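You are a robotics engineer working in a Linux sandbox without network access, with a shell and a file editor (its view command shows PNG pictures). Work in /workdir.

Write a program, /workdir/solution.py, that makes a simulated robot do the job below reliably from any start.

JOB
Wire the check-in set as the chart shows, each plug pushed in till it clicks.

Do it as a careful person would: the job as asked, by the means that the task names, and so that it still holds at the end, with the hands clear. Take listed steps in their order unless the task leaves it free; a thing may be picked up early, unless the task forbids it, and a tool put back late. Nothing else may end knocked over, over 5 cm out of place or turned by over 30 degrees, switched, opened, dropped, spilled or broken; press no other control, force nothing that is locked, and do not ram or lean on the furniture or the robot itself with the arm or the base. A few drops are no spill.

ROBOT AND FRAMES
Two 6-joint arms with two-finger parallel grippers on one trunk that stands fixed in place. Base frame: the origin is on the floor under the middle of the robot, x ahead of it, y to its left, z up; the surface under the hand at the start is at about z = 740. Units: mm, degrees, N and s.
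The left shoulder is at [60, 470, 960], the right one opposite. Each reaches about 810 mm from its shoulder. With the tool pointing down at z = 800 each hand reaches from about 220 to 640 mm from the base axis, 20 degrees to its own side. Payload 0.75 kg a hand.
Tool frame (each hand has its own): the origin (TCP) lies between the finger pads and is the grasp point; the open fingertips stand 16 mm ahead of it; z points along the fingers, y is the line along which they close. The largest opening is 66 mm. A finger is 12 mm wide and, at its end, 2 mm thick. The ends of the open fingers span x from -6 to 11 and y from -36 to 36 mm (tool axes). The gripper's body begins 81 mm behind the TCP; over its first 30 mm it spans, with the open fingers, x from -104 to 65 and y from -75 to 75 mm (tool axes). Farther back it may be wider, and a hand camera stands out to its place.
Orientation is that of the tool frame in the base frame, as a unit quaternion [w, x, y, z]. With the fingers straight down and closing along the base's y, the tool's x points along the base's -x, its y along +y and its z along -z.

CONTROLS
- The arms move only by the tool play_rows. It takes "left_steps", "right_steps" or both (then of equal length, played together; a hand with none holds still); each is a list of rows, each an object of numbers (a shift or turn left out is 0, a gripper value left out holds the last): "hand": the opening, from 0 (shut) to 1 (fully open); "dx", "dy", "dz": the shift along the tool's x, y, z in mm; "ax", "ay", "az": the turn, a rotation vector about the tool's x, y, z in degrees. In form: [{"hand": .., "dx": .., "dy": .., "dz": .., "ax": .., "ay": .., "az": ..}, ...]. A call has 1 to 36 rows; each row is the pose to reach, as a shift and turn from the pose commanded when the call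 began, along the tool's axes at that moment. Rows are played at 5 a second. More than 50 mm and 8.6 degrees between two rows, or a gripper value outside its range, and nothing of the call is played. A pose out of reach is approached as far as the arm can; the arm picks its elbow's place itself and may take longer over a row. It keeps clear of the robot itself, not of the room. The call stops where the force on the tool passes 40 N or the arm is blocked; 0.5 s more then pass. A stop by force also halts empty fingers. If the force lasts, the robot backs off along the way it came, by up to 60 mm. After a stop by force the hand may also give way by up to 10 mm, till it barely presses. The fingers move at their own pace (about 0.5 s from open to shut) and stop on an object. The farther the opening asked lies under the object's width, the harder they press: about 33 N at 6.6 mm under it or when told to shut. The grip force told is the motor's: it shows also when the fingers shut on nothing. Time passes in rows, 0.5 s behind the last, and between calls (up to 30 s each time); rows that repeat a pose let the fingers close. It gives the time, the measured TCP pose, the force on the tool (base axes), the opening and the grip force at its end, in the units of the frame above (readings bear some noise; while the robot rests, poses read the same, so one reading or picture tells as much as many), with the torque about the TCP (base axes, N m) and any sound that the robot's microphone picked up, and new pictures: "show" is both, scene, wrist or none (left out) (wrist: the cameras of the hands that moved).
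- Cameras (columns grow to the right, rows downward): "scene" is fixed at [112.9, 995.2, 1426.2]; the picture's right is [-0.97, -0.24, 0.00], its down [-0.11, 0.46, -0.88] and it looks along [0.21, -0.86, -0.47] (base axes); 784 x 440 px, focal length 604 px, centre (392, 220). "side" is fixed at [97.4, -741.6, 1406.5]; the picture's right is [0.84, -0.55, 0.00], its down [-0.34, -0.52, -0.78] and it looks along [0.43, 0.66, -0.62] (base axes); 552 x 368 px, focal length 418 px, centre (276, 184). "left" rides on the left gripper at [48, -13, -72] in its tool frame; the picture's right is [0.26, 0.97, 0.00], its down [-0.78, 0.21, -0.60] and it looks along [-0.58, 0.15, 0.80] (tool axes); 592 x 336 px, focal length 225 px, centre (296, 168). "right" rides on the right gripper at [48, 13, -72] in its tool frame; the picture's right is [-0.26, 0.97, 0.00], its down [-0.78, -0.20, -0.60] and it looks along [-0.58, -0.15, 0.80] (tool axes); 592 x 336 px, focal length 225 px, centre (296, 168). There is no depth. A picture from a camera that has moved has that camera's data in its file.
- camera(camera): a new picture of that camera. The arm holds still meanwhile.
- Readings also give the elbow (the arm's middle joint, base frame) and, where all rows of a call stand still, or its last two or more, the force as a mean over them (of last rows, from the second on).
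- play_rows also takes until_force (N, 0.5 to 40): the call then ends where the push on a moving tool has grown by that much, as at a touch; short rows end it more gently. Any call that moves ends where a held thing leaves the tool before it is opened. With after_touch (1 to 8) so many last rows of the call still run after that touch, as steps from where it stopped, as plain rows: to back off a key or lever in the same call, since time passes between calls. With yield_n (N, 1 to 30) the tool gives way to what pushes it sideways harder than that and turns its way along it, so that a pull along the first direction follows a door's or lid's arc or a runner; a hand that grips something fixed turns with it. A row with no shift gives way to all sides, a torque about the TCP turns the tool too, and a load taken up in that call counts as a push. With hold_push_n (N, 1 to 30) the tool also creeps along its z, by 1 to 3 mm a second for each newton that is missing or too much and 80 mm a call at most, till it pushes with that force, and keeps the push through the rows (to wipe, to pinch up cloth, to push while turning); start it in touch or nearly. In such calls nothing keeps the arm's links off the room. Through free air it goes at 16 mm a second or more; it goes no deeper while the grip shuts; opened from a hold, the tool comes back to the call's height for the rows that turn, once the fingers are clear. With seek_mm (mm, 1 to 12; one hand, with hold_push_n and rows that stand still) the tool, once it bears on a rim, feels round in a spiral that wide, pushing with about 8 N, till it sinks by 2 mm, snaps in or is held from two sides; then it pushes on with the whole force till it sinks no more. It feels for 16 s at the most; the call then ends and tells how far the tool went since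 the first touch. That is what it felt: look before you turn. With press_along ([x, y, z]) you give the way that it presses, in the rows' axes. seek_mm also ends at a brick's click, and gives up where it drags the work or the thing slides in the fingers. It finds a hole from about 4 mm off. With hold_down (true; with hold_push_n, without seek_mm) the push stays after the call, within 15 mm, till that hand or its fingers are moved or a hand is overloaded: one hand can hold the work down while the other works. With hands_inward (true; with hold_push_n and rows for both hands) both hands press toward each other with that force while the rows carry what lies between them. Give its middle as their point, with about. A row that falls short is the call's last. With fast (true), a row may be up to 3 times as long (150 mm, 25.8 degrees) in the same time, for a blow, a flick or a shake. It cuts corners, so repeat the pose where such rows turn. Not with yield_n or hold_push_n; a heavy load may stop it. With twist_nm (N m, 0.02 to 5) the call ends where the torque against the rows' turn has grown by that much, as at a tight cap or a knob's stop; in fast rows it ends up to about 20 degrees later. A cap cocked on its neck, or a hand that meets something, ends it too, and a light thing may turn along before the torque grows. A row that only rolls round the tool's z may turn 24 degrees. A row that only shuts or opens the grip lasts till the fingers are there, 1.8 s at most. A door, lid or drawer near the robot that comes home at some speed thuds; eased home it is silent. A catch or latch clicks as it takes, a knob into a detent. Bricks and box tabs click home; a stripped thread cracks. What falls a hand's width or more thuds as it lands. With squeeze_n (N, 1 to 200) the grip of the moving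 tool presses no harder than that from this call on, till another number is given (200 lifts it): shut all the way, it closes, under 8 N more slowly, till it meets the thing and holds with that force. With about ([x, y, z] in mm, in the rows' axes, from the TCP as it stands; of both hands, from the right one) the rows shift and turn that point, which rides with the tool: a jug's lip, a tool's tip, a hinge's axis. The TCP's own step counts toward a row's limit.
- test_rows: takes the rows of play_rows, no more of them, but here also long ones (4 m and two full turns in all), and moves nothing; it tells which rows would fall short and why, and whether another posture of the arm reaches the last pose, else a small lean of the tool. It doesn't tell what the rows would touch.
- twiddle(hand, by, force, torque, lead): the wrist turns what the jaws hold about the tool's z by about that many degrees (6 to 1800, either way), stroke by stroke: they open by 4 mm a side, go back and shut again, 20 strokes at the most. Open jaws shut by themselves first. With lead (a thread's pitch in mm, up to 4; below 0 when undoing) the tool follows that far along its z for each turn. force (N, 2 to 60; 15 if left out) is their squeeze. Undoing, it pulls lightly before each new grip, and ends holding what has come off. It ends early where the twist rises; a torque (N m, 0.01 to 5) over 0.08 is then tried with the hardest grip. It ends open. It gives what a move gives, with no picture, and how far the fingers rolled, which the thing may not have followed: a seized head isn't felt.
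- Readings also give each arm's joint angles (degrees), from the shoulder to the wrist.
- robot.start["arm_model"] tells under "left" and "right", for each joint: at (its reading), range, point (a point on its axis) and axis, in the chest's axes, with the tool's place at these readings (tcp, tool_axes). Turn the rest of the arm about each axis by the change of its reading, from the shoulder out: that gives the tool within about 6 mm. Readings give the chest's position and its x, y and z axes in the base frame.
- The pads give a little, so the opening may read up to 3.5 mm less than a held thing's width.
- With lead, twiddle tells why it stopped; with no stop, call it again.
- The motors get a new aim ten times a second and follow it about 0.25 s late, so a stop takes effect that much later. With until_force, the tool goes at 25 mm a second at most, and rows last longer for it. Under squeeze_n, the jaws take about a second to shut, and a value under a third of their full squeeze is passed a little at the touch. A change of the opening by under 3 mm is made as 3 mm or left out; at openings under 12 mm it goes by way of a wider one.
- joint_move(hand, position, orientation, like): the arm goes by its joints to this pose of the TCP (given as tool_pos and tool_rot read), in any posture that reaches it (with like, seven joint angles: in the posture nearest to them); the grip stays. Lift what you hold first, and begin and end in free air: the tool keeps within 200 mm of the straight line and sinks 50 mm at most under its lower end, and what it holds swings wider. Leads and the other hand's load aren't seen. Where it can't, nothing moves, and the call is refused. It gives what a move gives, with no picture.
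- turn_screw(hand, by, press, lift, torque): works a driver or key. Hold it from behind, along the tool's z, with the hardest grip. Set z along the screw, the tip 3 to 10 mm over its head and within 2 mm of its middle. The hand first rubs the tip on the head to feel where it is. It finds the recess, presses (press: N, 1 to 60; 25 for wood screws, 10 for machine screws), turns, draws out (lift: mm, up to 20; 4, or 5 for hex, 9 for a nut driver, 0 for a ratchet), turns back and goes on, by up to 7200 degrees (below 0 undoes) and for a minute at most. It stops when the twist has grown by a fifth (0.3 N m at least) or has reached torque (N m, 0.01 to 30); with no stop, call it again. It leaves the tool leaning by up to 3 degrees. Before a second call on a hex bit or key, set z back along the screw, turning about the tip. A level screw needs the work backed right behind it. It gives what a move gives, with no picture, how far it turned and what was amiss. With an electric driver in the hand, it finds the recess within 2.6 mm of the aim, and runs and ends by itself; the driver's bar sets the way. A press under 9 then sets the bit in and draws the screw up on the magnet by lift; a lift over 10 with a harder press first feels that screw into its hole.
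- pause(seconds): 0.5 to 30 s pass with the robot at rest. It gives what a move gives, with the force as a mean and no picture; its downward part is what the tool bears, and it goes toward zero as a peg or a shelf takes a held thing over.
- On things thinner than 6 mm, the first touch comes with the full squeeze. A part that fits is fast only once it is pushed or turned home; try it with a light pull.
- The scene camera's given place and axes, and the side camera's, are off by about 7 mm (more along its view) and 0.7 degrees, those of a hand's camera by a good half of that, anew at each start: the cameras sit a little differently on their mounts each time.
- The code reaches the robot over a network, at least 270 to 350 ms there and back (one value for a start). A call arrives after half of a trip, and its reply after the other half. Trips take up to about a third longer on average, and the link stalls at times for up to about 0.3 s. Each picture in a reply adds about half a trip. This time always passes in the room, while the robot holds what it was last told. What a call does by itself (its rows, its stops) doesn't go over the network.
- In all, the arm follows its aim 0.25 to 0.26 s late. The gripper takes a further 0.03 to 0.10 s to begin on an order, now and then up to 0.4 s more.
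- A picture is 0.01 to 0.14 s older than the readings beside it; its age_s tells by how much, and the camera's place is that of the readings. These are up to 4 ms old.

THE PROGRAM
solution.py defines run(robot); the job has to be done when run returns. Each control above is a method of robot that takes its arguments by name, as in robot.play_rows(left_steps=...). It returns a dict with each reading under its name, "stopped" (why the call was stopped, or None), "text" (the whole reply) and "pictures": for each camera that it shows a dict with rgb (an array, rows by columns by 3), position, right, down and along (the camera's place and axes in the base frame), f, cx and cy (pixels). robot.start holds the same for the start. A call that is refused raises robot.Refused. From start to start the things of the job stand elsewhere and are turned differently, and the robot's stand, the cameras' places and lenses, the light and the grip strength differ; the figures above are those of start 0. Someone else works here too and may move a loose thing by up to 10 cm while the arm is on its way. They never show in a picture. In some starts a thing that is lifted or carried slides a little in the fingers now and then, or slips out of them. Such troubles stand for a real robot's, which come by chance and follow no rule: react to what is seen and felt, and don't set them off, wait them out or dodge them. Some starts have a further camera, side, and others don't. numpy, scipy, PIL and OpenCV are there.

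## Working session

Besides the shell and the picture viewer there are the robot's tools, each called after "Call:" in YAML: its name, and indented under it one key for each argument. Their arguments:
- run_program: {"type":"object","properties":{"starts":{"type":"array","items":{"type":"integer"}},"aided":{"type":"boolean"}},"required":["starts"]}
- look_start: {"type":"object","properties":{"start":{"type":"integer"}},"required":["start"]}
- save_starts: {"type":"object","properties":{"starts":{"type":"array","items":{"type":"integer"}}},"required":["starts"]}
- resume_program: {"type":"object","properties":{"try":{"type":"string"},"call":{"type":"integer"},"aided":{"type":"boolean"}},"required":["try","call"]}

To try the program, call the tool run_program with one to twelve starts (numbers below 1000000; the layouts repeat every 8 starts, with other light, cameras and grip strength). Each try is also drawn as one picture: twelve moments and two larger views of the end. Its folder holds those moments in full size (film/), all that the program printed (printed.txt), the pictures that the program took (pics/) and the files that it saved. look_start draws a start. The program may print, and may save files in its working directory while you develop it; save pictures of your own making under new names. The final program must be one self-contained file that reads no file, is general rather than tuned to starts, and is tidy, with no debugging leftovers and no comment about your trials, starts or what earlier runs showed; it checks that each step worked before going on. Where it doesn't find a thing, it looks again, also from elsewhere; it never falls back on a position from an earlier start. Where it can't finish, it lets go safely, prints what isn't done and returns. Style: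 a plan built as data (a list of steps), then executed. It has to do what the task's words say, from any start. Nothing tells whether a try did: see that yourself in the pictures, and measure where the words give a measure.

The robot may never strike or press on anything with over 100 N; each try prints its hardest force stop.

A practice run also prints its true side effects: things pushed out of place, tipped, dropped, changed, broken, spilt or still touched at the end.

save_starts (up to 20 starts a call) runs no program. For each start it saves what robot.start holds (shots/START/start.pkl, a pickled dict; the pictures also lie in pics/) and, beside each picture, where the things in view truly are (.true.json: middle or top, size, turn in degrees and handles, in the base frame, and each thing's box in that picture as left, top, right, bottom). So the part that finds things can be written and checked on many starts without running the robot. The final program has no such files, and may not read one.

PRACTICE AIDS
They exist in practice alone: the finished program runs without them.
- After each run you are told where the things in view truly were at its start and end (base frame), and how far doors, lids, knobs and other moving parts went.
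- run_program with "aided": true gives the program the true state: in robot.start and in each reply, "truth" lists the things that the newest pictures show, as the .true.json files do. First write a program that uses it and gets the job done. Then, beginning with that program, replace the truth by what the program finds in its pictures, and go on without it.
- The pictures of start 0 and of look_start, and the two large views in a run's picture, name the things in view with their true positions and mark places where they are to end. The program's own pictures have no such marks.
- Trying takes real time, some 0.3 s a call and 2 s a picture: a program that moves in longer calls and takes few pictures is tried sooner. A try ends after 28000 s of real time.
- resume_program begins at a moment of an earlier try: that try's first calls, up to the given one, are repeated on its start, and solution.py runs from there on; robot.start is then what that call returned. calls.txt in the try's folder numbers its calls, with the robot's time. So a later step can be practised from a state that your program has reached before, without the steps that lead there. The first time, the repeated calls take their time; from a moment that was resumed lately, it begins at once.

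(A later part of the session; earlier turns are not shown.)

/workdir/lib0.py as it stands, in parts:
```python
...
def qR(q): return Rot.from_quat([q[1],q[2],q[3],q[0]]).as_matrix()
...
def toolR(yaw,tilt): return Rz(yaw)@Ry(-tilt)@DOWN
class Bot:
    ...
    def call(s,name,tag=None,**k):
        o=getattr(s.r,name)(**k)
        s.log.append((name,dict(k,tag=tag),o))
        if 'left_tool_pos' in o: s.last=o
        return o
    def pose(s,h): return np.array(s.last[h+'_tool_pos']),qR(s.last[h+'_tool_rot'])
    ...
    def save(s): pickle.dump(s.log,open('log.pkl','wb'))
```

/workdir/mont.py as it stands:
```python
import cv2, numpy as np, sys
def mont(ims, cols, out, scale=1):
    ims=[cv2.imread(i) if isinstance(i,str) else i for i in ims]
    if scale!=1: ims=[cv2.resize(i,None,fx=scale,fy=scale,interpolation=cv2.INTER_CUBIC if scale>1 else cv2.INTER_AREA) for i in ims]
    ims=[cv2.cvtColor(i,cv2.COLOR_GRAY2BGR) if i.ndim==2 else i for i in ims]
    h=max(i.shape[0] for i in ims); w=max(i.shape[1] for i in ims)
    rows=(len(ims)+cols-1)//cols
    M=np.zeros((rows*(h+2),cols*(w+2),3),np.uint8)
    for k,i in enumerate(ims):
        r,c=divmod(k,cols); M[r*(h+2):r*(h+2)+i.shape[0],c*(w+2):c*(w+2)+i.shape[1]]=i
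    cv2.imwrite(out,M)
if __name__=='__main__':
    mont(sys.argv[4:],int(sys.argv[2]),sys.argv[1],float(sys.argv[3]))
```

```bash
cd /workdir; ls runs/002_start1 runs/002_start1/pics; head -60 runs/002_start1/printed.txt | cut -c1-260; python3 mont.py v/a.png 3 1.1 runs/002_start1/pics/*_left.png
```

```text
runs/002_start1:
calls.txt
film
film.png
log.pkl
pics
printed.txt
solution.py

runs/002_start1/pics:
000_left.json
000_left.png
000_right.json
000_right.png
000_scene.json
000_scene.png
000_side.json
000_side.png
002_left.json
002_left.png
003_left.json
003_left.png
005_left.json
005_left.png
006_left.json
006_left.png
007_left.json
007_left.png
008_left.json
008_left.png
008_scene.json
008_scene.png
009_left.json
009_left.png
010_left.json
010_left.png
011_left.json
011_left.png
012_left.json
012_left.png
044_left.json
044_left.png
046_right.json
046_right.png
048_right.json
048_right.png
049_right.json
049_right.png
050_right.json
050_right.png
051_right.json
051_right.png
1 t 2.3 right asked [  27.  -235.9  -64.3] err [-1.2  2.2 -2.3] [ 0.2  0.5 -0.3] F [4.7, 4.6, 1.6] op 66.0 None
2 t 4.4 left asked [ 101.1   46.5 -174.3] err [-0.4 -3.   7.5] [-0.8 -0.1 -0.4] F [0.8, -0.8, 3.2] op 66.0 None
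time: 4.4
left_tool_pos: [419.6, 197.0, 857.5]
left_tool_rot: [0.131, 0.003, 0.991, -0.007]
left_wrist_force: [0.8, -0.8, 3.2]
left_ft_torque: [0.01, 0.03, -0.04]
left_opening: 66.0
left_finger_force: 0.1
left_joint angles: [41.3, 20.7, 0.0, 103.7, -13.2, 44.4, 49.4]
left_elbow: [181.1, 363.1, 1219.9]
right_tool_pos: [298.1, -328.1, 996.7]
right_tool_rot: [-0.001, 0.002, 1.0, 0.005]
right_wrist_force: [4.6, 5.0, 1.6]
right_ft_torque: [-0.08, 0.06, -0.09]
right_opening: 66.0
right_finger_force: 0.1
right_joint angles: [30.3, -14.1, 0.0, 117.4, 0.6, 76.5, 30.3]
right_elbow: [47.1, -478.2, 1265.0]
left joints allow a turn about the tool's z of: [220.0, -120.0]
chest position: [0.2, -0.2, 959.8]
chest axes: [[1.0, 0.0, 0.0], [0.0, 1.0, 0.0], [0.0, 0.0, 1.0]]
dict_keys(['stopped', 'text', 'time', 'left_tool_pos', 'left_tool_rot', 'left_wrist_force', 'left_ft_torque', 'left_opening', 'left_finger_force', 'left_joint angles', 'left_elbow', 'right_tool_pos', 'right_tool_rot', 'right_wrist_force', 'right_ft_torque', 'r
3 t 6.2 left asked [ 0.4  3.  -7.5] err [ 0.2  0.4 -1.1] [ 0.2 -0.2  0.4] F [0.6, -1.4, 3.4] op 30.0 None
4 t 7.4 left asked [-0.2 -0.4  1.1] err [ 0.4  0.1 -1.2] [ 0.1 -0.2  0.4] F [1.5, -0.2, 2.6] op 14.0 None
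5 t 9.2 left asked [-0.4 -0.1  1.2] err [-1.4  0.2 -1.8] [ 0.2  0.4 -0.1] F [-2.9, 0.4, 0.5] op 0.0 None
6 t 11.1 left asked [ 61.4  19.8 -53.2] err [-0.2 -2.1  4. ] [-0.4 -0.1 -0.3] F [0.7, -1.4, 3.5] op 65.5 None
7 t 12.7 left asked [  0.2 -87.9  -4. ] err [-2.4  4.9 -6.8] [0.4 0.3 0.1] F [-6.4, 6.5, 2.1] op 65.5 None
8 t 14.6 left asked [  2.4 -84.9   6.8] err [ 1.8  1.3 -0.1] [0.1 0.2 0.4] F [-7.8, 9.8, 3.1] op 65.5 None
9 t 16.2 left asked [ -1.8 -81.3   0.1] err [ 0.7 -0.4 -4.2] [ 0.5  0.2 -0.1] F [-9.6, 15.6, 2.2] op 65.5 None
10 t 17.5 left asked [-0.7  0.4  4.2] err [ -1.3   0.9 -12.4] [ 0.6  0.6 -0.2] F [12.5, -18.9, -5.7] op 13.7 None
11 t 19.8 left asked [ 11.3 159.1  12.4] err [ 0.5 -1.   2.8] [-0.8 -0.3  0.2] F [6.5, -6.3, -3.9] op 13.7 None
12 t 21.0 left asked [0. 1. 0.] err [-0.8 -0.6 -0.4] [0.1 0.2 0. ] F [6.4, -6.7, -4.0] op 13.7 None
13 t 22.1 left asked [0. 1. 0.] err [-0.4 -0.6 -0.5] [ 0.  -0.  -0.1] F [8.8, -7.9, -3.7] op 13.7 None
14 t 23.2 left asked [0. 1. 0.] err [ 0.  -1.1  0. ] [ 0.  -0.  -0.1] F [8.3, -8.0, -3.6] op 13.7 None
15 t 24.3 left asked [0. 1. 0.] err [-0.6 -0.4 -0.1] [ 0.  -0.  -0.1] F [8.5, -8.5, -3.9] op 13.7 None
16 t 25.4 left asked [ 0. -1.  0.] err [-0.1  1.1  0.1] [0. 0. 0.] F [8.5, -7.6, -3.8] op 13.7 None
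17 t 26.4 left asked [ 0. -1.  0.] err [-0.1  1.   0. ] [0. 0. 0.] F [5.7, -5.8, -4.1] op 13.7 None
18 t 27.5 left asked [ 0. -1.  0.] err [-0.2  1.3 -0.1] [0.1 0.1 0. ] F [2.5, -3.6, -2.6] op 13.7 None
19 t 28.6 left asked [ 0. -1.  0.] err [-0.2  1.1  0. ] [0.1 0.1 0. ] F [-2.7, 3.5, -2.7] op 13.7 None
20 t 29.7 left asked [0. 0. 1.] err [-0.2  0.2 -1. ] [0.1 0.1 0. ] F [-2.0, 2.6, -3.2] op 13.7 None
21 t 30.8 left asked [0. 0. 1.] err [-0.1  0.2 -1. ] [0.1 0.  0. ] F [-0.3, 0.1, -4.7] op 13.7 None
22 t 31.9 left asked [0. 0. 1.] err [-0.3  0.4 -1. ] [-0.   0.1  0.1] F [1.0, -1.6, -4.7] op 13.7 None
23 t 32.9 left asked [0. 0. 1.] err [ 0.3 -0.3  0.1] [0. 0. 0.] F [-1.4, 1.4, -4.4] op 13.7 None
24 t 34.0 left asked [ 0.  0. -1.] err [0.1 0.  1. ] [0. 0. 0.] F [-0.1, -0.2, -3.7] op 13.7 None
25 t 35.1 left asked [ 0.  0. -1.] err [ 0.2 -0.3  1. ] [-0.1 -0.1 -0. ] F [-0.3, -0.7, -3.8] op 13.7 None
26 t 36.2 left asked [ 0.  0. -1.] err [0. 0. 1.] [0. 0. 0.] F [-1.0, 0.4, -3.2] op 13.7 None
27 t 37.3 left asked [ 0.  0. -1.] err [ 0.3 -0.2  1.1] [-0.1 -0.1 -0. ] F [1.4, -1.7, -3.4] op 13.7 None
28 t 38.4 left asked [1. 0. 0.] err [-0.9 -0.1  0. ] [0. 0. 0.] F [-2.8, 0.5, -2.3] op 13.7 None
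29 t 39.5 left asked [1. 0. 0.] err [-0.1 -0.8  1.1] [-0.1 -0.1 -0. ] F [-4.5, 2.4, -1.5] op 13.7 None
30 t 40.5 left asked [1. 0. 0.] err [ 0.3 -1.4  1.8] [-0.2 -0.1 -0. ] F [-6.5, 4.9, -0.5] op 13.7 None
31 t 41.6 left asked [1. 0. 0.] err [ 0.3 -1.3  2. ] [-0.1 -0.2 -0. ] F [-6.9, 5.9, -0.6] op 13.7 None
32 t 42.7 left asked [-1.  0.  0.] err [ 1.1 -0.2  0.1] [0. 0. 0.] F [-2.7, 1.2, 0.9] op 13.7 None
33 t 43.8 left asked [-1.  0.  0.] err [1. 0. 0.] [0. 0. 0.] F [0.7, -0.5, -0.7] op 13.7 None
34 t 44.9 left asked [-1.  0.  0.] err [ 1.2 -0.3 -0.2] [-0.1 -0.1 -0. ] F [6.3, -6.0, -0.3] op 13.7 None
35 t 45.9 left asked [-1.  0.  0.] err [ 0.7  0.6 -0.4] [0.1 0.  0. ] F [6.8, -5.4, -0.8] op 13.7 None
time: 48.8
left_tool_pos: [492.0, 127.3, 802.3]
left_tool_rot: [0.134, -0.001, 0.991, -0.008]
left_wrist_force: [7.0, -5.9, -0.7]
```

View /workdir/v/a.png

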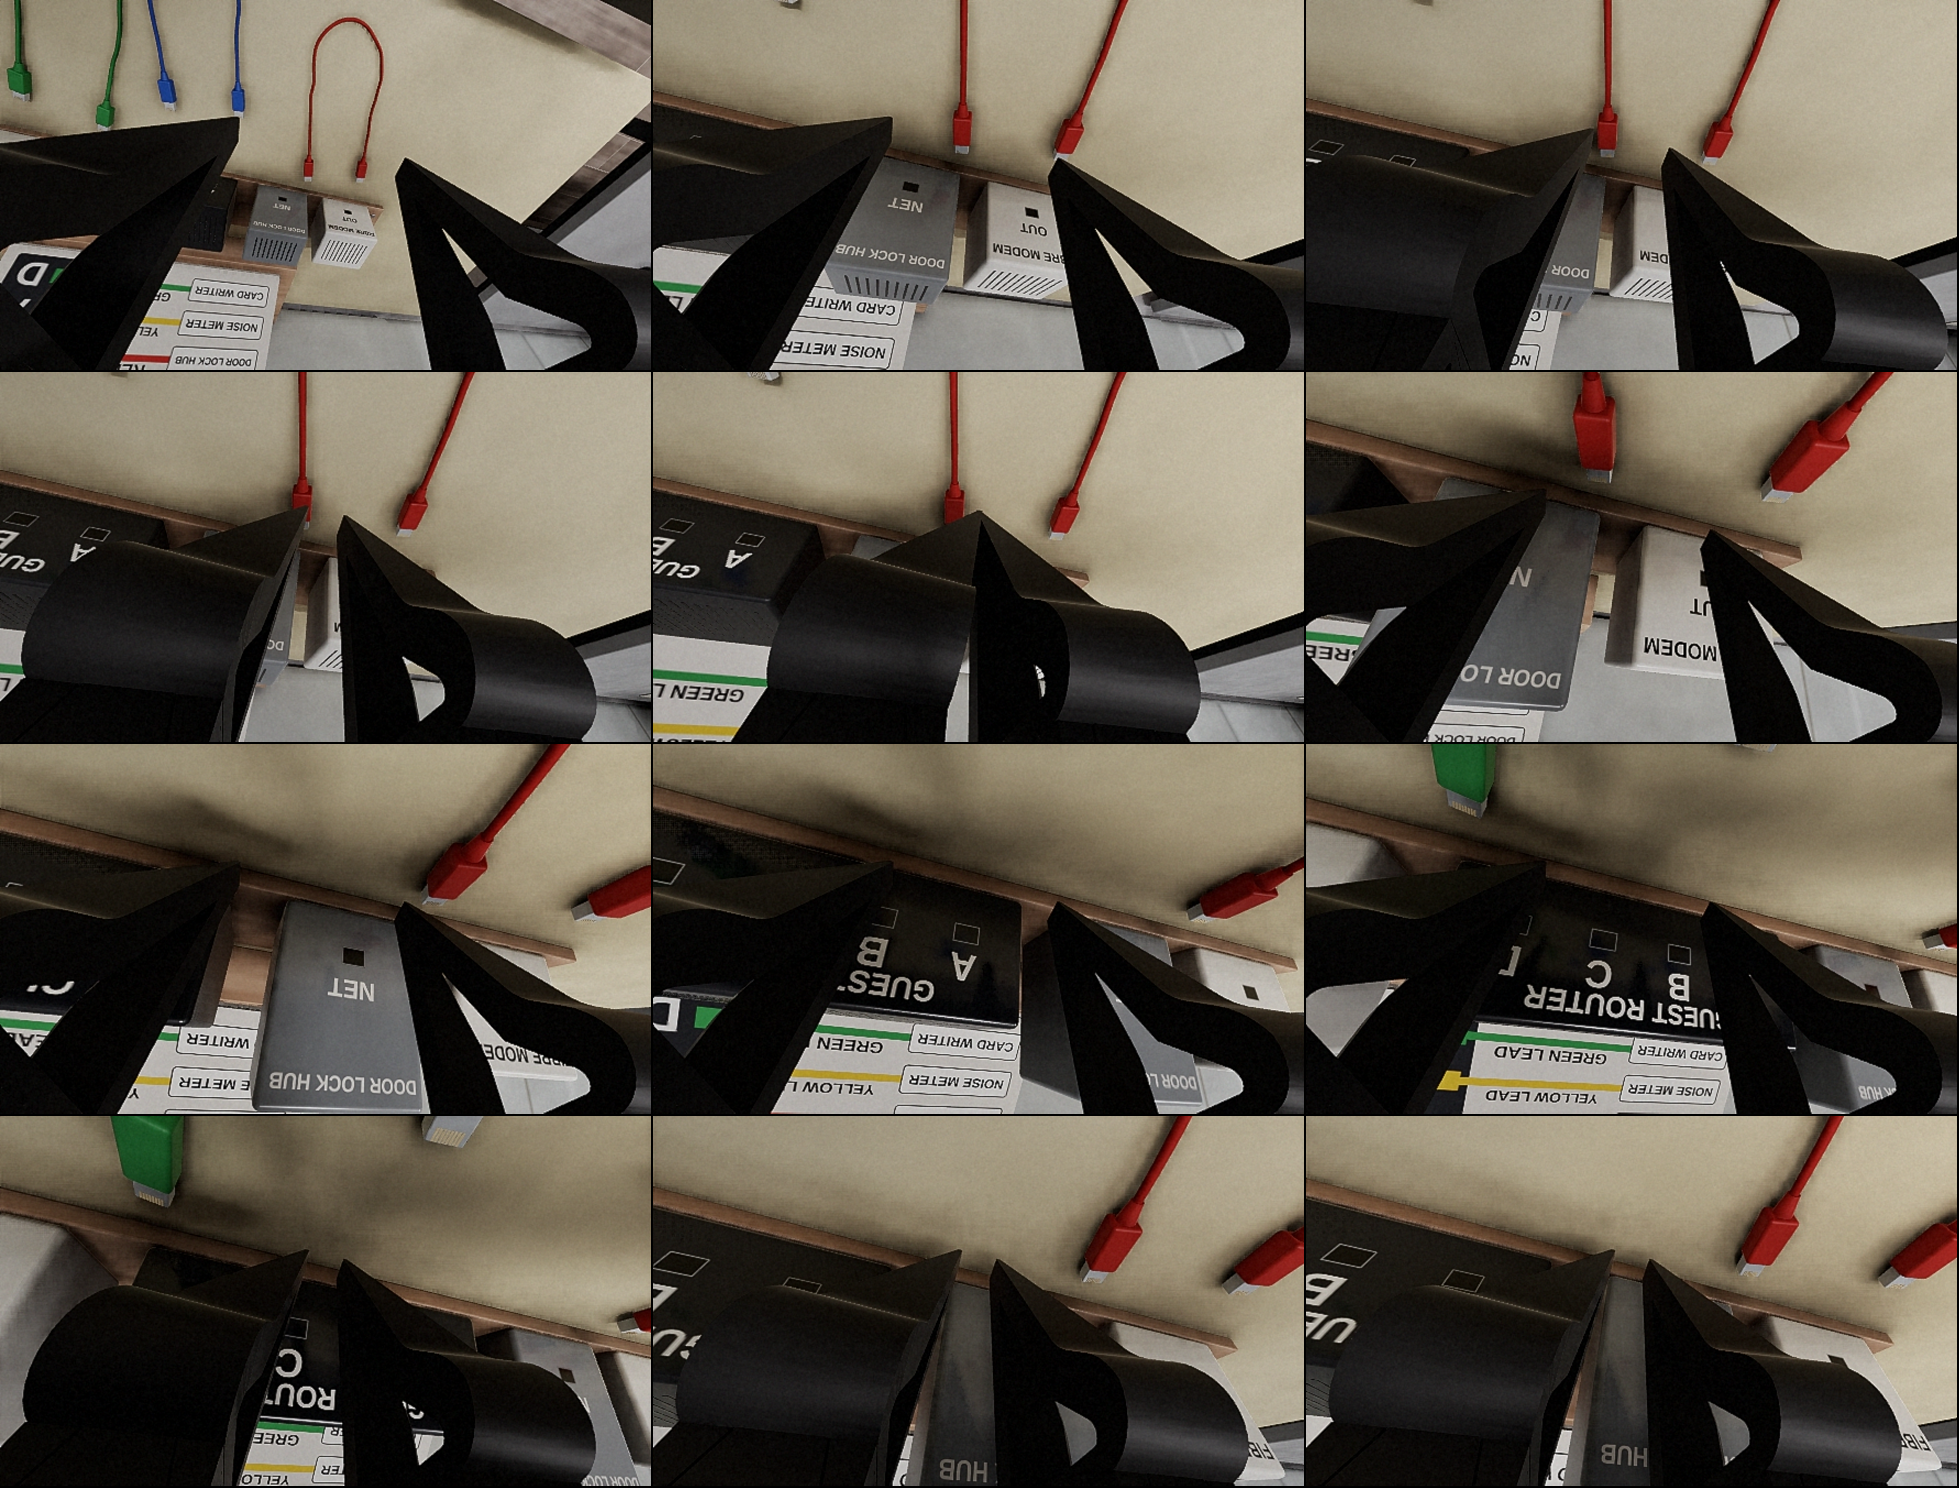

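```bash
cd /workdir; cat > kin.py <<'E'
import numpy as np
from scipy.spatial.transform import Rotation as Rot
IDX=[0,1,3,4,5,6]
class Kin:
    def __init__(s,m):
        s.at=np.radians(m['at'])[IDX]; s.pt=np.array(m['point'])[IDX]+[0,0,960]; s.ax=np.array(m['axis'])[IDX]
        s.ax/=np.linalg.norm(s.ax,axis=1)[:,None]
        s.tcp=np.array(m['tcp'])+[0,0,960]; s.R=Rot.from_matrix(np.array(m['tool_axes']).T).as_matrix()
    def fk(s,q,jac=False):
        R=np.eye(3); t=np.zeros(3); A=[];P=[]
        for i in range(6):
            A.append(R@s.ax[i]); P.append(R@s.pt[i]+t)
            Ri=Rot.from_rotvec(s.ax[i]*(q[i]-s.at[i])).as_matrix()
            t=t+R@(s.pt[i]-Ri@s.pt[i]); R=R@Ri
        p=R@s.tcp+t; Rt=R@s.R
        if jac: return p,Rt,np.array([np.r_[np.cross(a,p-o),a] for a,o in zip(A,P)]).T
        return p,Rt
    def ik(s,p,R,q):
        q=np.array(q,float)
        for i in range(30):
            p0,R0,J=s.fk(q,True); e=np.r_[p-p0,Rot.from_matrix(R@R0.T).as_rotvec()]
            d=np.linalg.solve(J,e); q+=d*min(1,0.3/max(abs(d).max(),1e-9))
            if abs(d).max()<1e-7: break
        return q
E
cat > an1.py <<'E'
import pickle,sys
from lib0 import *
from kin import *
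np.set_printoptions(suppress=True,linewidth=200,precision=2)
L=pickle.load(open(sys.argv[1]+'/log.pkl','rb'))
h=sys.argv[2]
K=Kin(L[0][2]['arm_model'][h])
pc,Rc=np.array(L[0][2][h+'_tool_pos']),qR(L[0][2][h+'_tool_rot'])
for i,(n,k,o) in enumerate(L):
    if h+'_tool_pos' not in o: continue
    if k and h+'_steps' in k:
        r=k[h+'_steps'][-1]; pc=pc+Rc@[r['dx'],r['dy'],r['dz']]; Rc=Rc@Rot.from_rotvec([r['ax'],r['ay'],r['az']],degrees=True).as_matrix()
    elif k: continue
    q=np.radians(o[h+'_joint angles'])[IDX]
    p,R,J=K.fk(q,True)
    pm,Rm=np.array(o[h+'_tool_pos']),qR(o[h+'_tool_rot'])
    qm=K.ik(pm,Rm,q); qc=K.ik(pc,Rc,q)
    tau=J.T@np.r_[np.array(o[h+'_wrist_force'])/1000,o[h+'_ft_torque']]
    print(i,(p-pm).round(1),np.degrees(qm),np.degrees(qc-qm),-tau)
E
python3 an1.py runs/002_start1 left; head -20 runs/002_start1/calls.txt | cut -c1-200
```

```text
0 [-0.2 -0.1 -0. ] [50.76 10.63 83.16 -0.   87.54 50.5 ] [0. 0. 0. 0. 0. 0.] [-0.05 -0.4  -0.16 -0.01  0.13  0.01]
2 [-0.3 -0.2 -0.3] [ 41.26  20.69 103.65 -13.19  44.47  49.4 ] [-0.03  0.83  0.38 -0.87 -0.42  1.03] [-0.11  1.53  1.3   0.11  0.32  0.04]
3 [ 0.1 -0.1 -0. ] [ 41.29  21.7  103.99 -14.68  43.95  51.27] [-0.13  0.69  0.32 -0.36 -0.34  0.24] [-0.4   1.58  1.37  0.05  0.32  0.07]
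4 [ 0.1 -0.1  0.1] [ 41.26  21.72 103.97 -14.57  43.85  51.19] [-0.19  0.51  0.29  0.05 -0.17 -0.48] [0.35 1.25 1.14 0.24 0.23 0.  ]
5 [0.3 0.  0.2] [ 41.26  21.76 103.93 -13.97  44.26  50.28] [-0.25  0.31  0.3  -0.15 -0.41 -0.29] [-0.6   0.02 -0.69 -0.26 -0.34 -0.05]
6 [-0.2  0.1 -0.6] [ 38.06  29.81 107.05 -45.25  25.19  76.27] [-0.37  0.94  0.14 -1.32 -0.27  1.01] [-0.41  1.8   1.42  0.19  0.27  0.05]
7 [ 0.  -0.2  0.4] [ 46.55  38.94  91.37 -39.19  35.18  76.18] [-0.17  0.63 -0.79 -0.06  0.2  -0.23] [ 0.59 -0.39 -2.67 -0.35 -1.44 -0.04]
8 [-0.3  0.3 -0. ] [ 52.45  49.1   69.39 -32.59  47.45  72.19] [ 0.04  0.51 -0.48 -0.36 -0.22 -0.06] [ 0.92 -0.19 -2.91 -0.29 -2.18 -0.06]
9 [-0.3 -0.2 -0.1] [ 57.35  68.08  32.   -27.52  65.79  65.39] [ 0.08 -0.71  1.19 -0.4  -1.06  0.43] [ 1.81 -1.64 -3.34 -0.02 -3.45 -0.06]
10 [-0.1 -0.5  0.2] [ 57.37  68.13  33.37 -27.5   64.76  65.86] [ 0.08 -2.16  1.88 -0.61 -1.05  0.68] [-1.71  0.21  3.19 -0.1   4.04  0.07]
11 [0.5 0.3 0.1] [ 41.84  42.7   77.22 -12.72  48.81  49.6 ] [ 0.11 -1.06  0.27 -0.38  0.05 -0.03] [-0.47 -0.57  2.02 -0.01  1.72 -0.04]
12 [0.4 0.1 0.3] [ 41.84  42.71  77.23 -12.6   49.02  49.51] [ 0.02 -1.19  0.48 -0.51 -0.28 -0.  ] [-0.69 -0.65  2.   -0.06  1.71 -0.01]
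13 [0.4 0.1 0.2] [ 41.83  42.65  77.45 -12.61  48.85  49.42] [-0.06 -1.26  0.49 -0.49 -0.24  0.02] [-0.32 -0.17  2.87  0.08  2.08 -0.06]
14 [0.4 0.2 0.2] [ 41.84  42.66  77.44 -12.6   48.84  49.3 ] [-0.15 -1.38  0.73 -0.5  -0.36  0.08] [-0.53 -0.12  2.84 -0.02  2.08 -0.07]
15 [-0.1  0.5 -0.7] [ 41.83  42.51  77.74 -12.61  48.67  49.22] [-0.22 -1.35  0.65 -0.49 -0.31  0.1 ] [-0.66 -0.24  2.89 -0.05  2.12 -0.08]
16 [-0.   0.4 -0.8] [ 41.83  42.48  77.79 -12.61  48.66  49.22] [-0.13 -1.2   0.38 -0.49 -0.18  0.16] [-0.32 -0.22  2.78  0.06  2.06 -0.05]
17 [ 0.1  0.4 -0.8] [ 41.83  42.47  77.81 -12.62  48.65  49.23] [-0.06 -1.07  0.13 -0.48 -0.04  0.21] [-0.55 -0.85  1.63 -0.06  1.51 -0.01]
18 [ 0.   0.4 -0.7] [ 41.82  42.51  77.73 -12.58  48.86  49.17] [ 0.04 -0.99 -0.02 -0.52 -0.13  0.33] [-0.7  -0.64  0.77 -0.16  0.85 -0.  ]
19 [0.5 0.2 0.6] [ 41.83  42.55  77.61 -12.55  49.09  49.14] [ 0.11 -0.92 -0.13 -0.55 -0.23  0.42] [ 0.56 -2.12 -2.24 -0.01 -0.9   0.01]
20 [0.4 0.3 0.6] [ 41.84  42.59  77.52 -12.53  49.31  49.1 ] [ 0.11 -1.06 -0.06 -0.55 -0.33  0.43] [ 0.4  -2.19 -1.98  0.   -0.67  0.03]
21 [0.3 0.3 0.5] [ 41.86  42.6   77.5  -12.63  49.41  49.18] [ 0.08 -1.17 -0.06 -0.43 -0.31  0.32] [-0.06 -2.54 -1.43 -0.16 -0.14 -0.01]
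22 [0.2 0.  0.4] [ 41.83  42.56  77.56 -12.52  49.47  49.19] [ 0.12 -1.24 -0.13 -0.51 -0.25  0.27] [-0.36 -2.15 -0.66 -0.13  0.32  0.  ]
23 [0.1 0.3 0.1] [ 41.83  42.52  77.39 -12.48  49.67  49.14] [ 0.12 -1.3   0.02 -0.52 -0.34  0.29] [ 0.15 -2.59 -1.86 -0.11 -0.42 -0.03]
24 [0.  0.3 0.1] [ 41.82  42.54  77.36 -12.48  49.69  49.12] [ 0.13 -1.21  0.06 -0.55 -0.47  0.34] [-0.05 -2.06 -1.14 -0.13 -0.18 -0.05]
25 [0.1 0.3 0.2] [ 41.83  42.51  77.43 -12.5   49.48  49.17] [ 0.12 -1.08  0.01 -0.55 -0.38  0.33] [-0.32 -2.13 -1.15 -0.23 -0.17 -0.06]
26 [0.1 0.3 0.2] [ 41.83  42.51  77.43 -12.5   49.48  49.17] [ 0.12 -0.98  0.03 -0.57 -0.5   0.36] [-0.12 -2.01 -1.4  -0.17 -0.4  -0.03]
27 [0.2 0.  0.2] [ 41.82  42.48  77.5  -12.52  49.29  49.19] [ 0.13 -0.84 -0.02 -0.58 -0.42  0.38] [-0.23 -1.63 -0.4  -0.11  0.19  0.  ]
28 [0.1 0.1 0.2] [ 41.82  42.5   77.45 -12.52  49.31  49.18] [ 0.05 -0.74 -0.23 -0.54 -0.34  0.26] [-0.68 -1.76 -1.63 -0.33 -0.63 -0.03]
29 [0.1 0.1 0.2] [ 41.81  42.52  77.2  -12.49  49.38  49.14] [-0.02 -0.62 -0.24 -0.52 -0.3   0.18] [-0.45 -1.6  -2.13 -0.32 -0.98 -0.05]
30 [0.3 0.2 0.4] [ 41.8   42.54  76.8  -12.35  49.49  49.  ] [-0.08 -0.5  -0.1  -0.62 -0.3   0.2 ] [-0.05 -1.46 -2.81 -0.27 -1.49 -0.07]
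31 [0.4 0.  0.4] [ 41.83  42.54  76.41 -12.41  49.65  49.02] [-0.19 -0.37  0.03 -0.51 -0.35  0.05] [ 0.26 -1.66 -3.16 -0.17 -1.71 -0.07]
32 [0.3 0.2 0.3] [ 41.84  42.56  76.33 -12.41  49.7   49.02] [-0.12 -0.53  0.37 -0.56 -0.5   0.18] [-0.38 -0.05 -0.78 -0.18 -0.6  -0.01]
33 [0.3 0.2 0.3] [ 41.84  42.56  76.33 -12.41  49.7   49.02] [-0.05 -0.67  0.63 -0.61 -0.61  0.3 ] [ 0.03 -0.3   0.03 -0.    0.09 -0.  ]
34 [0.3 0.3 0.6] [ 41.85  42.56  76.41 -12.43  49.47  49.07] [ 0.02 -0.8   0.81 -0.62 -0.49  0.37] [-0.42  1.08  2.73  0.08  1.57  0.01]
35 [ 0.4 -0.2  0.5] [ 41.85  42.53  76.54 -12.55  49.45  49.15] [ 0.09 -0.9   0.93 -0.54 -0.58  0.41] [-0.01  0.78  2.55  0.17  1.51  0.03]
38 [ 0.  -0.3  0.1] [ 30.29  -0.66 112.28   0.35  67.57  30.  ] [ 0.17 -0.76  0.51 -0.55  0.43  0.42] [-0.1   0.48  2.85 -0.09  1.71 -0.06]
1 2.3 s play_rows
2 4.4 s play_rows
3 6.2 s play_rows
4 7.4 s play_rows
5 9.2 s play_rows
6 11.1 s play_rows
7 12.7 s play_rows
8 14.6 s play_rows
9 16.2 s play_rows
10 17.5 s play_rows
11 19.8 s play_rows
12 21.0 s play_rows
13 22.1 s play_rows
14 23.2 s play_rows
15 24.3 s play_rows
16 25.4 s play_rows
17 26.4 s play_rows
18 27.5 s play_rows
19 28.6 s play_rows
20 29.7 s play_rows
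```

```bash
cd /workdir; cat > lib1.py <<'E'
np.set_printoptions(suppress=True,linewidth=200,precision=2)
class Bot2(Bot):
    def __init__(s,robot):
        Bot.__init__(s,robot); s.K={h:Kin(robot.start['arm_model'][h]) for h in ('left','right')}; s.cmd={h:s.pose(h) for h in s.K}
    def q(s,h): return s.K[h].ik(*s.pose(h),np.radians(s.last[h+'_joint angles'])[IDX])
    def qc(s,h): return s.K[h].ik(*s.cmd[h],np.radians(s.last[h+'_joint angles'])[IDX])
    def rep(s,h):
        o=s.last; p,R=s.pose(h)
        s.log[-1][1]['cmd']=s.cmd[h]; s.log[-1][1]['h']=h
        print(len(s.log)-1,o['time'],h[0],'err',p-s.cmd[h][0],'dq',np.degrees(s.qc(h)-s.q(h)),'F',o[h+'_wrist_force'],o[h+'_opening'],o['stopped'] or '',o.get('sound',''))
    def jm(s,h,p,R,tag=None):
        x,y,z,w=Rot.from_matrix(R).as_quat()
        o=s.call('joint_move',tag=tag,hand=h,position=[float(v) for v in p],orientation=[w,x,y,z]); s.cmd[h]=(np.array(p,float),R); s.rep(h); return o
    def go(s,h,p=None,R=None,hand=None,step=35,hold=0,tag=None,n=1,**k):
        p0,R0=s.cmd[h]
        p=p0 if p is None else np.array(p,float); R=R0 if R is None else R
        d=R0.T@(p-p0); a=Rot.from_matrix(R0.T@R).as_rotvec(degrees=True)
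        n=int(max(n,np.ceil(np.linalg.norm(d)/step),np.ceil(np.linalg.norm(a)/7)))
        rows=[]
        for i in list(range(1,n+1))+[n]*hold:
            t=i/n; r=dict(zip(['dx','dy','dz','ax','ay','az'],map(float,np.r_[d,a]*t)))
            if hand is not None: r['hand']=hand
            rows.append(r)
        o=s.call('play_rows',tag=tag,**{h+'_steps':rows},**k); s.cmd[h]=(p,R); s.rep(h); return o
E
cat lib0.py kin.py lib1.py > solution.py; cat >> solution.py <<'E'
def run(robot):
    b=Bot2(robot)
    try:
        o=b.jm('right',[300,-330,1000],toolR(0,0)); print(o['text'])
        b.jm('left',[480,100,810],toolR(0,20))
        for i in range(3): b.go('left',hold=3)
        q0=b.qc('left')
        for j in range(6):
            A=[.8,.8,1.2,1.6,1.6,1.6][j]
            for v in [.25,.5,.75,1,.75,.5,.25,0,-.25,-.5,-.75,-1,-.75,-.5,-.25,0]:
                q=q0.copy(); q[j]+=np.radians(v*A)
                b.go('left',*b.K['left'].fk(q),hold=2,tag=('j',j))
    finally: b.save()
E
```

```text
(no output)
```

Call:
run_program:
  starts: [1,9]
  aided: true

```text
start 1: the program ran to its end; ended at 152 s after 101 calls; force stops 0; side effects: none; picture: runs/003_start1/film.png
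truly, at the start (base frame, mm): blue lead middle [286.0, 25.0, 743.0]; blue plug middle [404.0, 85.0, 747.0], turned -83.0 degrees; blue plug middle [415.0, -5.0, 747.0], turned -83.0 degrees; red lead middle [357.0, 224.0, 743.0]; red plug middle [470.0, 293.0, 747.0], turned -79.0 degrees; red plug middle [488.0, 204.0, 747.0], turned -79.0 degrees; yellow lead middle [310.0, -289.0, 743.0]; yellow plug middle [420.0, -214.0, 747.0], turned -76.0 degrees; yellow plug middle [442.0, -302.0, 747.0], turned -76.0 degrees; green lead middle [339.0, -98.0, 743.0]; green plug middle [471.0, -86.0, 747.0], turned -105.0 degrees; green plug middle [448.0, -173.0, 747.0], turned -105.0 degrees
truly, at the end (base frame, mm): blue lead middle [286.0, 25.0, 743.0]; blue plug middle [404.0, 85.0, 747.0], turned -83.0 degrees; blue plug middle [415.0, -5.0, 747.0], turned -83.0 degrees; red lead middle [357.0, 224.0, 743.0]; red plug middle [470.0, 293.0, 747.0], turned -79.0 degrees; red plug middle [488.0, 204.0, 747.0], turned -79.0 degrees; yellow lead middle [310.0, -289.0, 743.0]; yellow plug middle [420.0, -214.0, 747.0], turned -76.0 degrees; yellow plug middle [442.0, -302.0, 747.0], turned -76.0 degrees; green lead middle [339.0, -98.0, 743.0]; green plug middle [471.0, -86.0, 747.0], turned -105.0 degrees; green plug middle [448.0, -173.0, 747.0], turned -105.0 degrees; wiring chart middle [797.0, -12.0, 933.0], turned -92.0 degrees
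.0  
78 117.6 l err [ -5.5    6.38 -15.66] dq [ 0.01 -1.3  -0.51 -0.06 -0.54 -0.05] F [-4.1, 4.4, 0.6] 66.0  
79 119.0 l err [ -5.     5.55 -15.53] dq [ 0.05 -1.32 -0.44 -0.23 -0.34  0.25] F [-0.9, -0.5, -0.2] 66.0  
80 120.6 l err [ -4.7    5.63 -15.61] dq [ 0.02 -1.36 -0.39 -0.01 -0.38  0.03] F [-0.2, 0.6, -0.2] 66.0  
81 122.0 l err [ -4.79   5.2  -15.7 ] dq [ 0.04 -1.38 -0.33 -0.22 -0.37  0.12] F [-1.7, 1.8, -0.7] 66.0  
82 123.5 l err [ -5.1    5.63 -15.51] dq [ 0.05 -1.28 -0.5  -0.22 -0.31  0.17] F [-3.1, 2.9, -1.7] 66.0  
83 125.0 l err [ -4.1    4.05 -15.23] dq [ 0.01 -1.34 -0.42 -0.09  0.11  0.06] F [2.6, -2.6, -1.2] 66.0  
84 126.5 l err [ -3.8    3.58 -15.06] dq [ 0.03 -1.3  -0.48 -0.12  0.37 -0.01] F [3.6, -4.2, -0.3] 66.0  
85 128.0 l err [ -3.6   3.2 -15.3] dq [ 0.05 -1.36 -0.43 -0.21  0.47  0.11] F [4.9, -5.2, -0.5] 66.0  
86 129.5 l err [ -4.3   4.5 -15.4] dq [ 0.03 -1.31 -0.51 -0.09  0.12  0.35] F [1.1, -1.7, -1.3] 66.0  
87 131.0 l err [ -3.6   4.  -15.4] dq [-0.   -1.38 -0.44  0.16  0.27  0.08] F [6.5, -6.7, -0.9] 66.0  
88 132.5 l err [ -3.9   3.8 -15.5] dq [ 0.01 -1.37 -0.45 -0.04  0.3   0.5 ] F [4.3, -3.2, -1.8] 66.0  
89 133.9 l err [ -4.5   4.7 -15.5] dq [ 0.04 -1.35 -0.42 -0.18 -0.06  0.37] F [2.1, -2.6, -2.4] 66.0  
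90 135.4 l err [ -5.    6.5 -16.5] dq [ 0.08 -1.35 -0.62 -0.03 -0.21 -0.09] F [-3.1, 2.9, -1.0] 66.0  
91 136.9 l err [ -4.9   5.7 -16.2] dq [ 0.03 -1.35 -0.58  0.02 -0.11 -0.58] F [1.5, -1.3, -0.1] 66.0  
92 138.4 l err [ -4.6   6.  -16.1] dq [ 0.07 -1.35 -0.57  0.03 -0.12 -0.36] F [-0.4, -0.1, -0.5] 66.0  
93 139.9 l err [ -4.7   6.2 -16.1] dq [ 0.04 -1.36 -0.55  0.11 -0.24 -0.81] F [-2.8, 3.2, -0.1] 66.0  
94 141.4 l err [ -5.1   4.7 -16.3] dq [-0.01 -1.36 -0.59 -0.1   0.09 -0.38] F [1.0, -1.9, -0.3] 66.0  
95 142.9 l err [ -4.4   5.2 -16.4] dq [ 0.03 -1.39 -0.59  0.1   0.14 -0.64] F [2.1, -0.9, -1.9] 66.0  
96 144.4 l err [ -5.5   5.6 -16.6] dq [ 0.04 -1.36 -0.61 -0.24 -0.12  0.14] F [-2.7, 2.0, -1.4] 66.0  
97 145.9 l err [ -4.7   4.6 -16.5] dq [ 0.06 -1.35 -0.66 -0.24  0.35 -0.19] F [3.5, -3.9, -1.1] 66.0  
98 147.4 l err [ -4.7   4.6 -16.5] dq [ 0.06 -1.35 -0.66 -0.24  0.35  0.21] F [3.3, -3.7, -1.3] 66.0  
99 148.8 l err [ -4.3   4.8 -16.2] dq [ 0.03 -1.39 -0.55  0.03  0.18 -0.02] F [3.8, -3.1, -0.9] 66.0  
100 150.3 l err [ -5.    4.9 -16.4] dq [ 0.01 -1.35 -0.62 -0.09  0.13  0.32] F [0.3, -0.7, -1.8] 66.0  
101 151.8 l err [ -5.    4.9 -16.4] dq [ 0.01 -1.35 -0.62 -0.09  0.13  0.72] F [1.3, 0.0, -1.4] 66.0

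start 9: the program ran to its end; ended at 150 s after 101 calls; force stops 0; side effects: none; picture: runs/003_start9/film.png
truly, at the start (base frame, mm): blue lead middle [286.0, 25.0, 743.0]; blue plug middle [404.0, 85.0, 747.0], turned -83.0 degrees; blue plug middle [415.0, -5.0, 747.0], turned -83.0 degrees; red lead middle [357.0, 224.0, 743.0]; red plug middle [470.0, 293.0, 747.0], turned -79.0 degrees; red plug middle [488.0, 204.0, 747.0], turned -79.0 degrees; yellow lead middle [310.0, -289.0, 743.0]; yellow plug middle [420.0, -214.0, 747.0], turned -76.0 degrees; yellow plug middle [442.0, -302.0, 747.0], turned -76.0 degrees; green lead middle [339.0, -98.0, 743.0]; green plug middle [471.0, -85.0, 747.0], turned -104.0 degrees; green plug middle [448.0, -173.0, 747.0], turned -104.0 degrees
truly, at the end (base frame, mm): blue lead middle [286.0, 25.0, 743.0]; blue plug middle [404.0, 85.0, 747.0], turned -83.0 degrees; blue plug middle [415.0, -5.0, 747.0], turned -83.0 degrees; red lead middle [357.0, 224.0, 743.0]; red plug middle [470.0, 293.0, 747.0], turned -79.0 degrees; red plug middle [488.0, 204.0, 747.0], turned -79.0 degrees; yellow lead middle [310.0, -289.0, 743.0]; yellow plug middle [420.0, -214.0, 747.0], turned -76.0 degrees; yellow plug middle [442.0, -302.0, 747.0], turned -76.0 degrees; green lead middle [339.0, -98.0, 743.0]; green plug middle [471.0, -85.0, 747.0], turned -104.0 degrees; green plug middle [448.0, -173.0, 747.0], turned -104.0 degrees; wiring chart middle [797.0, -12.0, 932.0], turned -92.0 degrees
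6.1  
78 115.9 l err [ -3.7    6.28 -16.16] dq [ 0.16 -1.49 -0.27 -0.07 -0.38  0.2 ] F [1.8, -1.6, -1.2] 66.1  
79 117.4 l err [ -4.8    6.45 -16.43] dq [ 0.13 -1.42 -0.39 -0.28 -0.46  0.13] F [-1.3, 1.5, -1.8] 66.1  
80 118.9 l err [ -4.     5.93 -16.31] dq [ 0.13 -1.43 -0.41 -0.09 -0.17  0.15] F [1.6, -2.2, -0.8] 66.1  
81 120.4 l err [ -3.29   5.6  -15.6 ] dq [ 0.13 -1.43 -0.29  0.02 -0.2   0.16] F [2.3, -2.9, -0.5] 66.1  
82 121.8 l err [ -2.7    4.53 -15.31] dq [ 0.12 -1.41 -0.32  0.04  0.2   0.02] F [4.3, -4.3, -0.8] 66.1  
83 123.3 l err [ -3.9    5.05 -16.03] dq [ 0.13 -1.44 -0.33 -0.27 -0.07  0.19] F [0.9, -1.0, -1.7] 66.1  
84 124.8 l err [ -3.7    5.68 -15.76] dq [ 0.17 -1.43 -0.29 -0.23 -0.23  0.18] F [1.9, -0.3, -1.4] 66.1  
85 126.3 l err [ -3.8   5.4 -17.1] dq [ 0.15 -1.51 -0.46 -0.13  0.17  0.18] F [2.9, -1.3, -1.4] 66.1  
86 127.8 l err [ -5.    7.  -17.2] dq [ 0.13 -1.42 -0.62 -0.08 -0.23  0.24] F [-2.8, 3.7, -2.4] 66.1  
87 129.2 l err [ -5.    7.  -17.2] dq [ 0.13 -1.42 -0.62 -0.08 -0.23  0.64] F [-3.2, 4.4, -0.2] 66.1  
88 130.7 l err [ -4.9   6.8 -16.7] dq [ 0.13 -1.39 -0.57 -0.14 -0.28  0.63] F [-4.8, 5.8, -0.7] 66.1  
89 132.3 l err [ -5.    6.7 -16.7] dq [ 0.14 -1.43 -0.46 -0.28 -0.42  1.03] F [-3.1, 2.3, -0.6] 66.1  
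90 133.8 l err [ -5.    6.7 -16.7] dq [ 0.14 -1.43 -0.46 -0.28 -0.42  0.63] F [-2.7, 3.0, -0.5] 66.1  
91 135.2 l err [ -3.5   6.  -16.5] dq [ 0.15 -1.46 -0.47  0.09  0.03 -0.17] F [4.1, -3.1, -0.7] 66.1  
92 136.7 l err [ -3.5   6.  -16.5] dq [ 0.15 -1.46 -0.47  0.09  0.03 -0.57] F [2.5, -2.7, -2.1] 66.1  
93 138.2 l err [ -3.5   5.6 -16.5] dq [ 0.14 -1.45 -0.47  0.02  0.13 -0.25] F [1.8, -3.1, -1.2] 66.1  
94 139.7 l err [ -3.6   5.6 -16.5] dq [ 0.14 -1.43 -0.51  0.01  0.16 -0.54] F [0.0, -0.1, -1.8] 66.1  
95 141.1 l err [ -3.9   5.6 -16.6] dq [ 0.14 -1.44 -0.5  -0.1   0.1  -0.16] F [0.4, -0.9, -1.8] 66.1  
96 142.6 l err [ -4.2   6.1 -16.7] dq [ 0.13 -1.47 -0.44 -0.1  -0.15 -0.3 ] F [0.8, -0.2, -2.8] 66.1  
97 144.1 l err [ -4.5   5.9 -16.8] dq [ 0.19 -1.39 -0.59 -0.38  0.08  0.29] F [-0.2, 0.5, -1.3] 66.1  
98 145.6 l err [ -3.6   5.7 -16.5] dq [ 0.15 -1.48 -0.39 -0.06 -0.02  0.37] F [3.5, -2.7, -1.5] 66.1  
99 147.1 l err [ -3.3   5.3 -16.4] dq [ 0.12 -1.52 -0.32  0.04  0.02  0.1 ] F [3.4, -2.6, -1.0] 66.1  
100 148.6 l err [ -4.3   6.6 -16.8] dq [ 0.13 -1.47 -0.46  0.01 -0.26  0.2 ] F [-0.7, 1.8, -1.2] 66.1  
101 150.1 l err [ -4.4   6.4 -16.8] dq [ 0.14 -1.41 -0.57 -0.09 -0.08  0.19] F [0.7, 1.2, -1.6] 66.1
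```

```bash
cd /workdir; head -28 runs/003_start1/printed.txt | grep -v '^left\|^right\|^chest' | cut -c1-200; python3 -c "import matplotlib; print(matplotlib.__version__)"; pip list 2>/dev/null | head -40; sed -n 27,58p runs/003_start1/printed.txt
```

```text
1 1.9 r err [-0.8  1.9 -5.6] dq [-0.35 -1.15 -0.01 -0.1  -0.12 -0.56] F [4.7, 4.8, 1.6] 66.0  
time: 1.9
2 3.7 l err [ -7.1   4.2 -10.1] dq [-0.15 -0.51 -0.86 -0.46 -0.44  0.36] F [-7.9, 8.1, 2.5] 66.0  
3 5.4 l err [ -6.8   4.1 -10.2] dq [-0.1  -0.51 -0.88 -0.55 -0.3   0.56] F [-7.6, 7.9, 2.1] 66.0  
4 7.1 l err [ -6.8   4.1 -10.2] dq [-0.1  -0.51 -0.88 -0.55 -0.3   0.56] F [-6.9, 7.7, 2.5] 66.0  
5 8.8 l err [ -6.8   4.1 -10.2] dq [-0.1  -0.51 -0.88 -0.55 -0.3   0.56] F [-7.5, 7.4, 2.8] 66.0  
6 10.3 l err [ -4.91   5.06 -10.7 ] dq [ 0.07 -0.68 -0.67 -0.41 -0.31  0.22] F [-3.3, 3.4, 1.2] 66.0  
7 11.8 l err [ -2.61   6.32 -10.6 ] dq [ 0.25 -0.7  -0.71 -0.01 -0.04  0.15] F [-1.8, 4.5, 2.3] 66.0  
8 13.2 l err [ -2.3    6.68 -10.5 ] dq [ 0.3  -0.69 -0.7  -0.01 -0.06  0.23] F [-5.2, 5.9, 1.8] 66.0  
9 14.7 l err [ -3.49   5.83 -10.4 ] dq [ 0.12 -0.67 -0.73  0.06 -0.15 -0.06] F [-6.2, 7.0, 2.5] 66.0  
8 13.2 l err [ -2.3    6.68 -10.5 ] dq [ 0.3  -0.69 -0.7  -0.01 -0.06  0.23] F [-5.2, 5.9, 1.8] 66.0  
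9 14.7 l err [ -3.49   5.83 -10.4 ] dq [ 0.12 -0.67 -0.73  0.06 -0.15 -0.06] F [-6.2, 7.0, 2.5] 66.0  
10 16.2 l err [ -4.6    4.18 -10.3 ] dq [-0.08 -0.62 -0.82  0.12  0.05 -0.13] F [-4.6, 5.0, 1.8] 66.0  
11 17.7 l err [ -5.81   2.22 -10.2 ] dq [-0.31 -0.61 -0.86  0.18  0.21 -0.22] F [-4.2, 4.1, 2.4] 66.0  
12 19.1 l err [ -5.81   1.86 -10.2 ] dq [-0.33 -0.64 -0.79  0.16  0.2  -0.25] F [-2.2, 1.4, 1.3] 66.0  
13 20.6 l err [ -5.4   1.8 -10.2] dq [-0.32 -0.72 -0.63  0.18  0.08 -0.14] F [-2.6, 0.8, 1.5] 66.0  
14 22.1 l err [ -5.69   0.93 -10.1 ] dq [-0.37 -0.64 -0.8   0.16  0.42 -0.28] F [0.3, -1.3, 1.6] 66.0  
15 23.6 l err [ -5.57   2.76 -10.5 ] dq [-0.1  -0.6  -0.84 -0.38  0.23 -0.04] F [-4.3, 4.0, 0.9] 66.0  
16 25.1 l err [ -5.85   2.68 -10.6 ] dq [-0.1  -0.64 -0.77 -0.51  0.1   0.38] F [-4.7, 5.0, 0.2] 66.0  
17 26.6 l err [ -6.53   1.9  -10.4 ] dq [-0.2  -0.61 -0.77 -0.53  0.09  0.37] F [-5.3, 5.1, 2.5] 66.0  
18 28.1 l err [ -5.05   2.98 -10.3 ] dq [-0.03 -0.6  -0.81 -0.44  0.26  0.15] F [-1.6, 1.2, 1.5] 66.0  
19 29.6 l err [ -3.77   4.46 -10.4 ] dq [ 0.17 -0.61 -0.82 -0.43  0.27  0.14] F [-2.0, 3.8, 1.7] 66.0  
20 31.0 l err [ -3.09   5.63 -10.6 ] dq [ 0.34 -0.63 -0.78 -0.58  0.18  0.21] F [-2.7, 4.0, 1.5] 66.0  
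21 32.5 l err [ -4.1   6.8 -11.2] dq [ 0.19 -0.68 -0.83 -0.11 -0.26 -0.02] F [-7.7, 8.2, 2.1] 66.0  
22 34.0 l err [-3.54  6.22 -9.65] dq [ 0.19 -0.55 -0.77 -0.09 -0.21  0.08] F [-4.6, 5.9, 3.3] 66.0  
23 35.5 l err [-2.67  5.23 -7.81] dq [ 0.18 -0.42 -0.69 -0.05 -0.07  0.03] F [-2.7, 3.9, 3.1] 66.0  
24 37.0 l err [-3.2   6.14 -9.77] dq [ 0.18 -0.58 -0.79  0.06 -0.07 -0.21] F [-5.7, 7.8, 2.1] 66.0  
25 38.5 l err [-3.02  5.74 -8.83] dq [ 0.16 -0.46 -0.85  0.1   0.06 -0.29] F [-4.6, 4.3, 1.9] 66.0  
26 40.0 l err [ -3.7    6.64 -11.07] dq [ 0.18 -0.75 -0.69 -0.02 -0.3  -0.02] F [-6.8, 6.7, 1.5] 66.0  
27 41.5 l err [ -3.47   6.93 -12.21] dq [ 0.22 -0.96 -0.49 -0.07 -0.48 -0.02] F [-7.2, 8.5, 1.1] 66.0  
28 43.0 l err [ -3.34   6.22 -13.75] dq [ 0.18 -1.15 -0.49  0.01 -0.19 -0.03] F [1.0, 0.3, 1.6] 66.0  
29 44.5 l err [ -4.    7.1 -15.8] dq [ 0.16 -1.32 -0.57  0.12 -0.25 -0.23] F [-3.0, 3.1, -0.7] 66.0  
30 45.9 l err [ -3.66   5.48 -17.55] dq [ 0.18 -1.55 -0.48 -0.18  0.24 -0.1 ] F [4.8, -4.9, -2.8] 66.0  
31 47.5 l err [ -4.51   6.15 -19.6 ] dq [ 0.17 -1.73 -0.51 -0.23  0.1   0.05] F [4.9, -3.7, -3.7] 66.0  
32 49.0 l err [ -5.56   7.52 -21.75] dq [ 0.16 -1.95 -0.46 -0.26 -0.31  0.24] F [1.0, -1.1, -3.1] 66.0  
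33 50.4 l err [ -5.51   7.88 -23.6 ] dq [ 0.16 -2.17 -0.44 -0.12 -0.27  0.04] F [2.1, -0.3, -4.2] 66.0  
34 51.9 l err [ -4.76   7.42 -21.55] dq [ 0.18 -1.94 -0.49 -0.06 -0.1  -0.12] F [3.5, -1.5, -2.8] 66.0  
35 53.4 l err [ -4.51   7.45 -19.6 ] dq [ 0.17 -1.74 -0.5   0.04 -0.21 -0.29] F [0.3, -0.4, -2.4] 66.0  
36 54.9 l err [ -3.86   6.58 -17.55] dq [ 0.18 -1.49 -0.59  0.01  0.09 -0.31] F [2.9, -2.9, -1.3] 66.0  
37 56.4 l err [ -2.5   5.  -15.3] dq [ 0.2  -1.39 -0.37 -0.05  0.24 -0.14] F [6.1, -6.5, -0.8] 66.0  
38 57.9 l err [ -2.1    4.24 -14.88] dq [ 0.21 -1.39 -0.3  -0.14  0.4  -0.13] F [5.2, -5.6, -1.4] 66.0  
39 59.4 l err [ -3.3    6.28 -15.26] dq [ 0.13 -1.38 -0.4   0.23 -0.17 -0.17] F [0.4, 1.6, -2.1] 66.0  Traceback (most recent call last):
  File "<string>", line 1, in <module>
    import matplotlib; print(matplotlib.__version__)
    ^^^^^^^^^^^^^^^^^
ModuleNotFoundError: No module named 'matplotlib'
```

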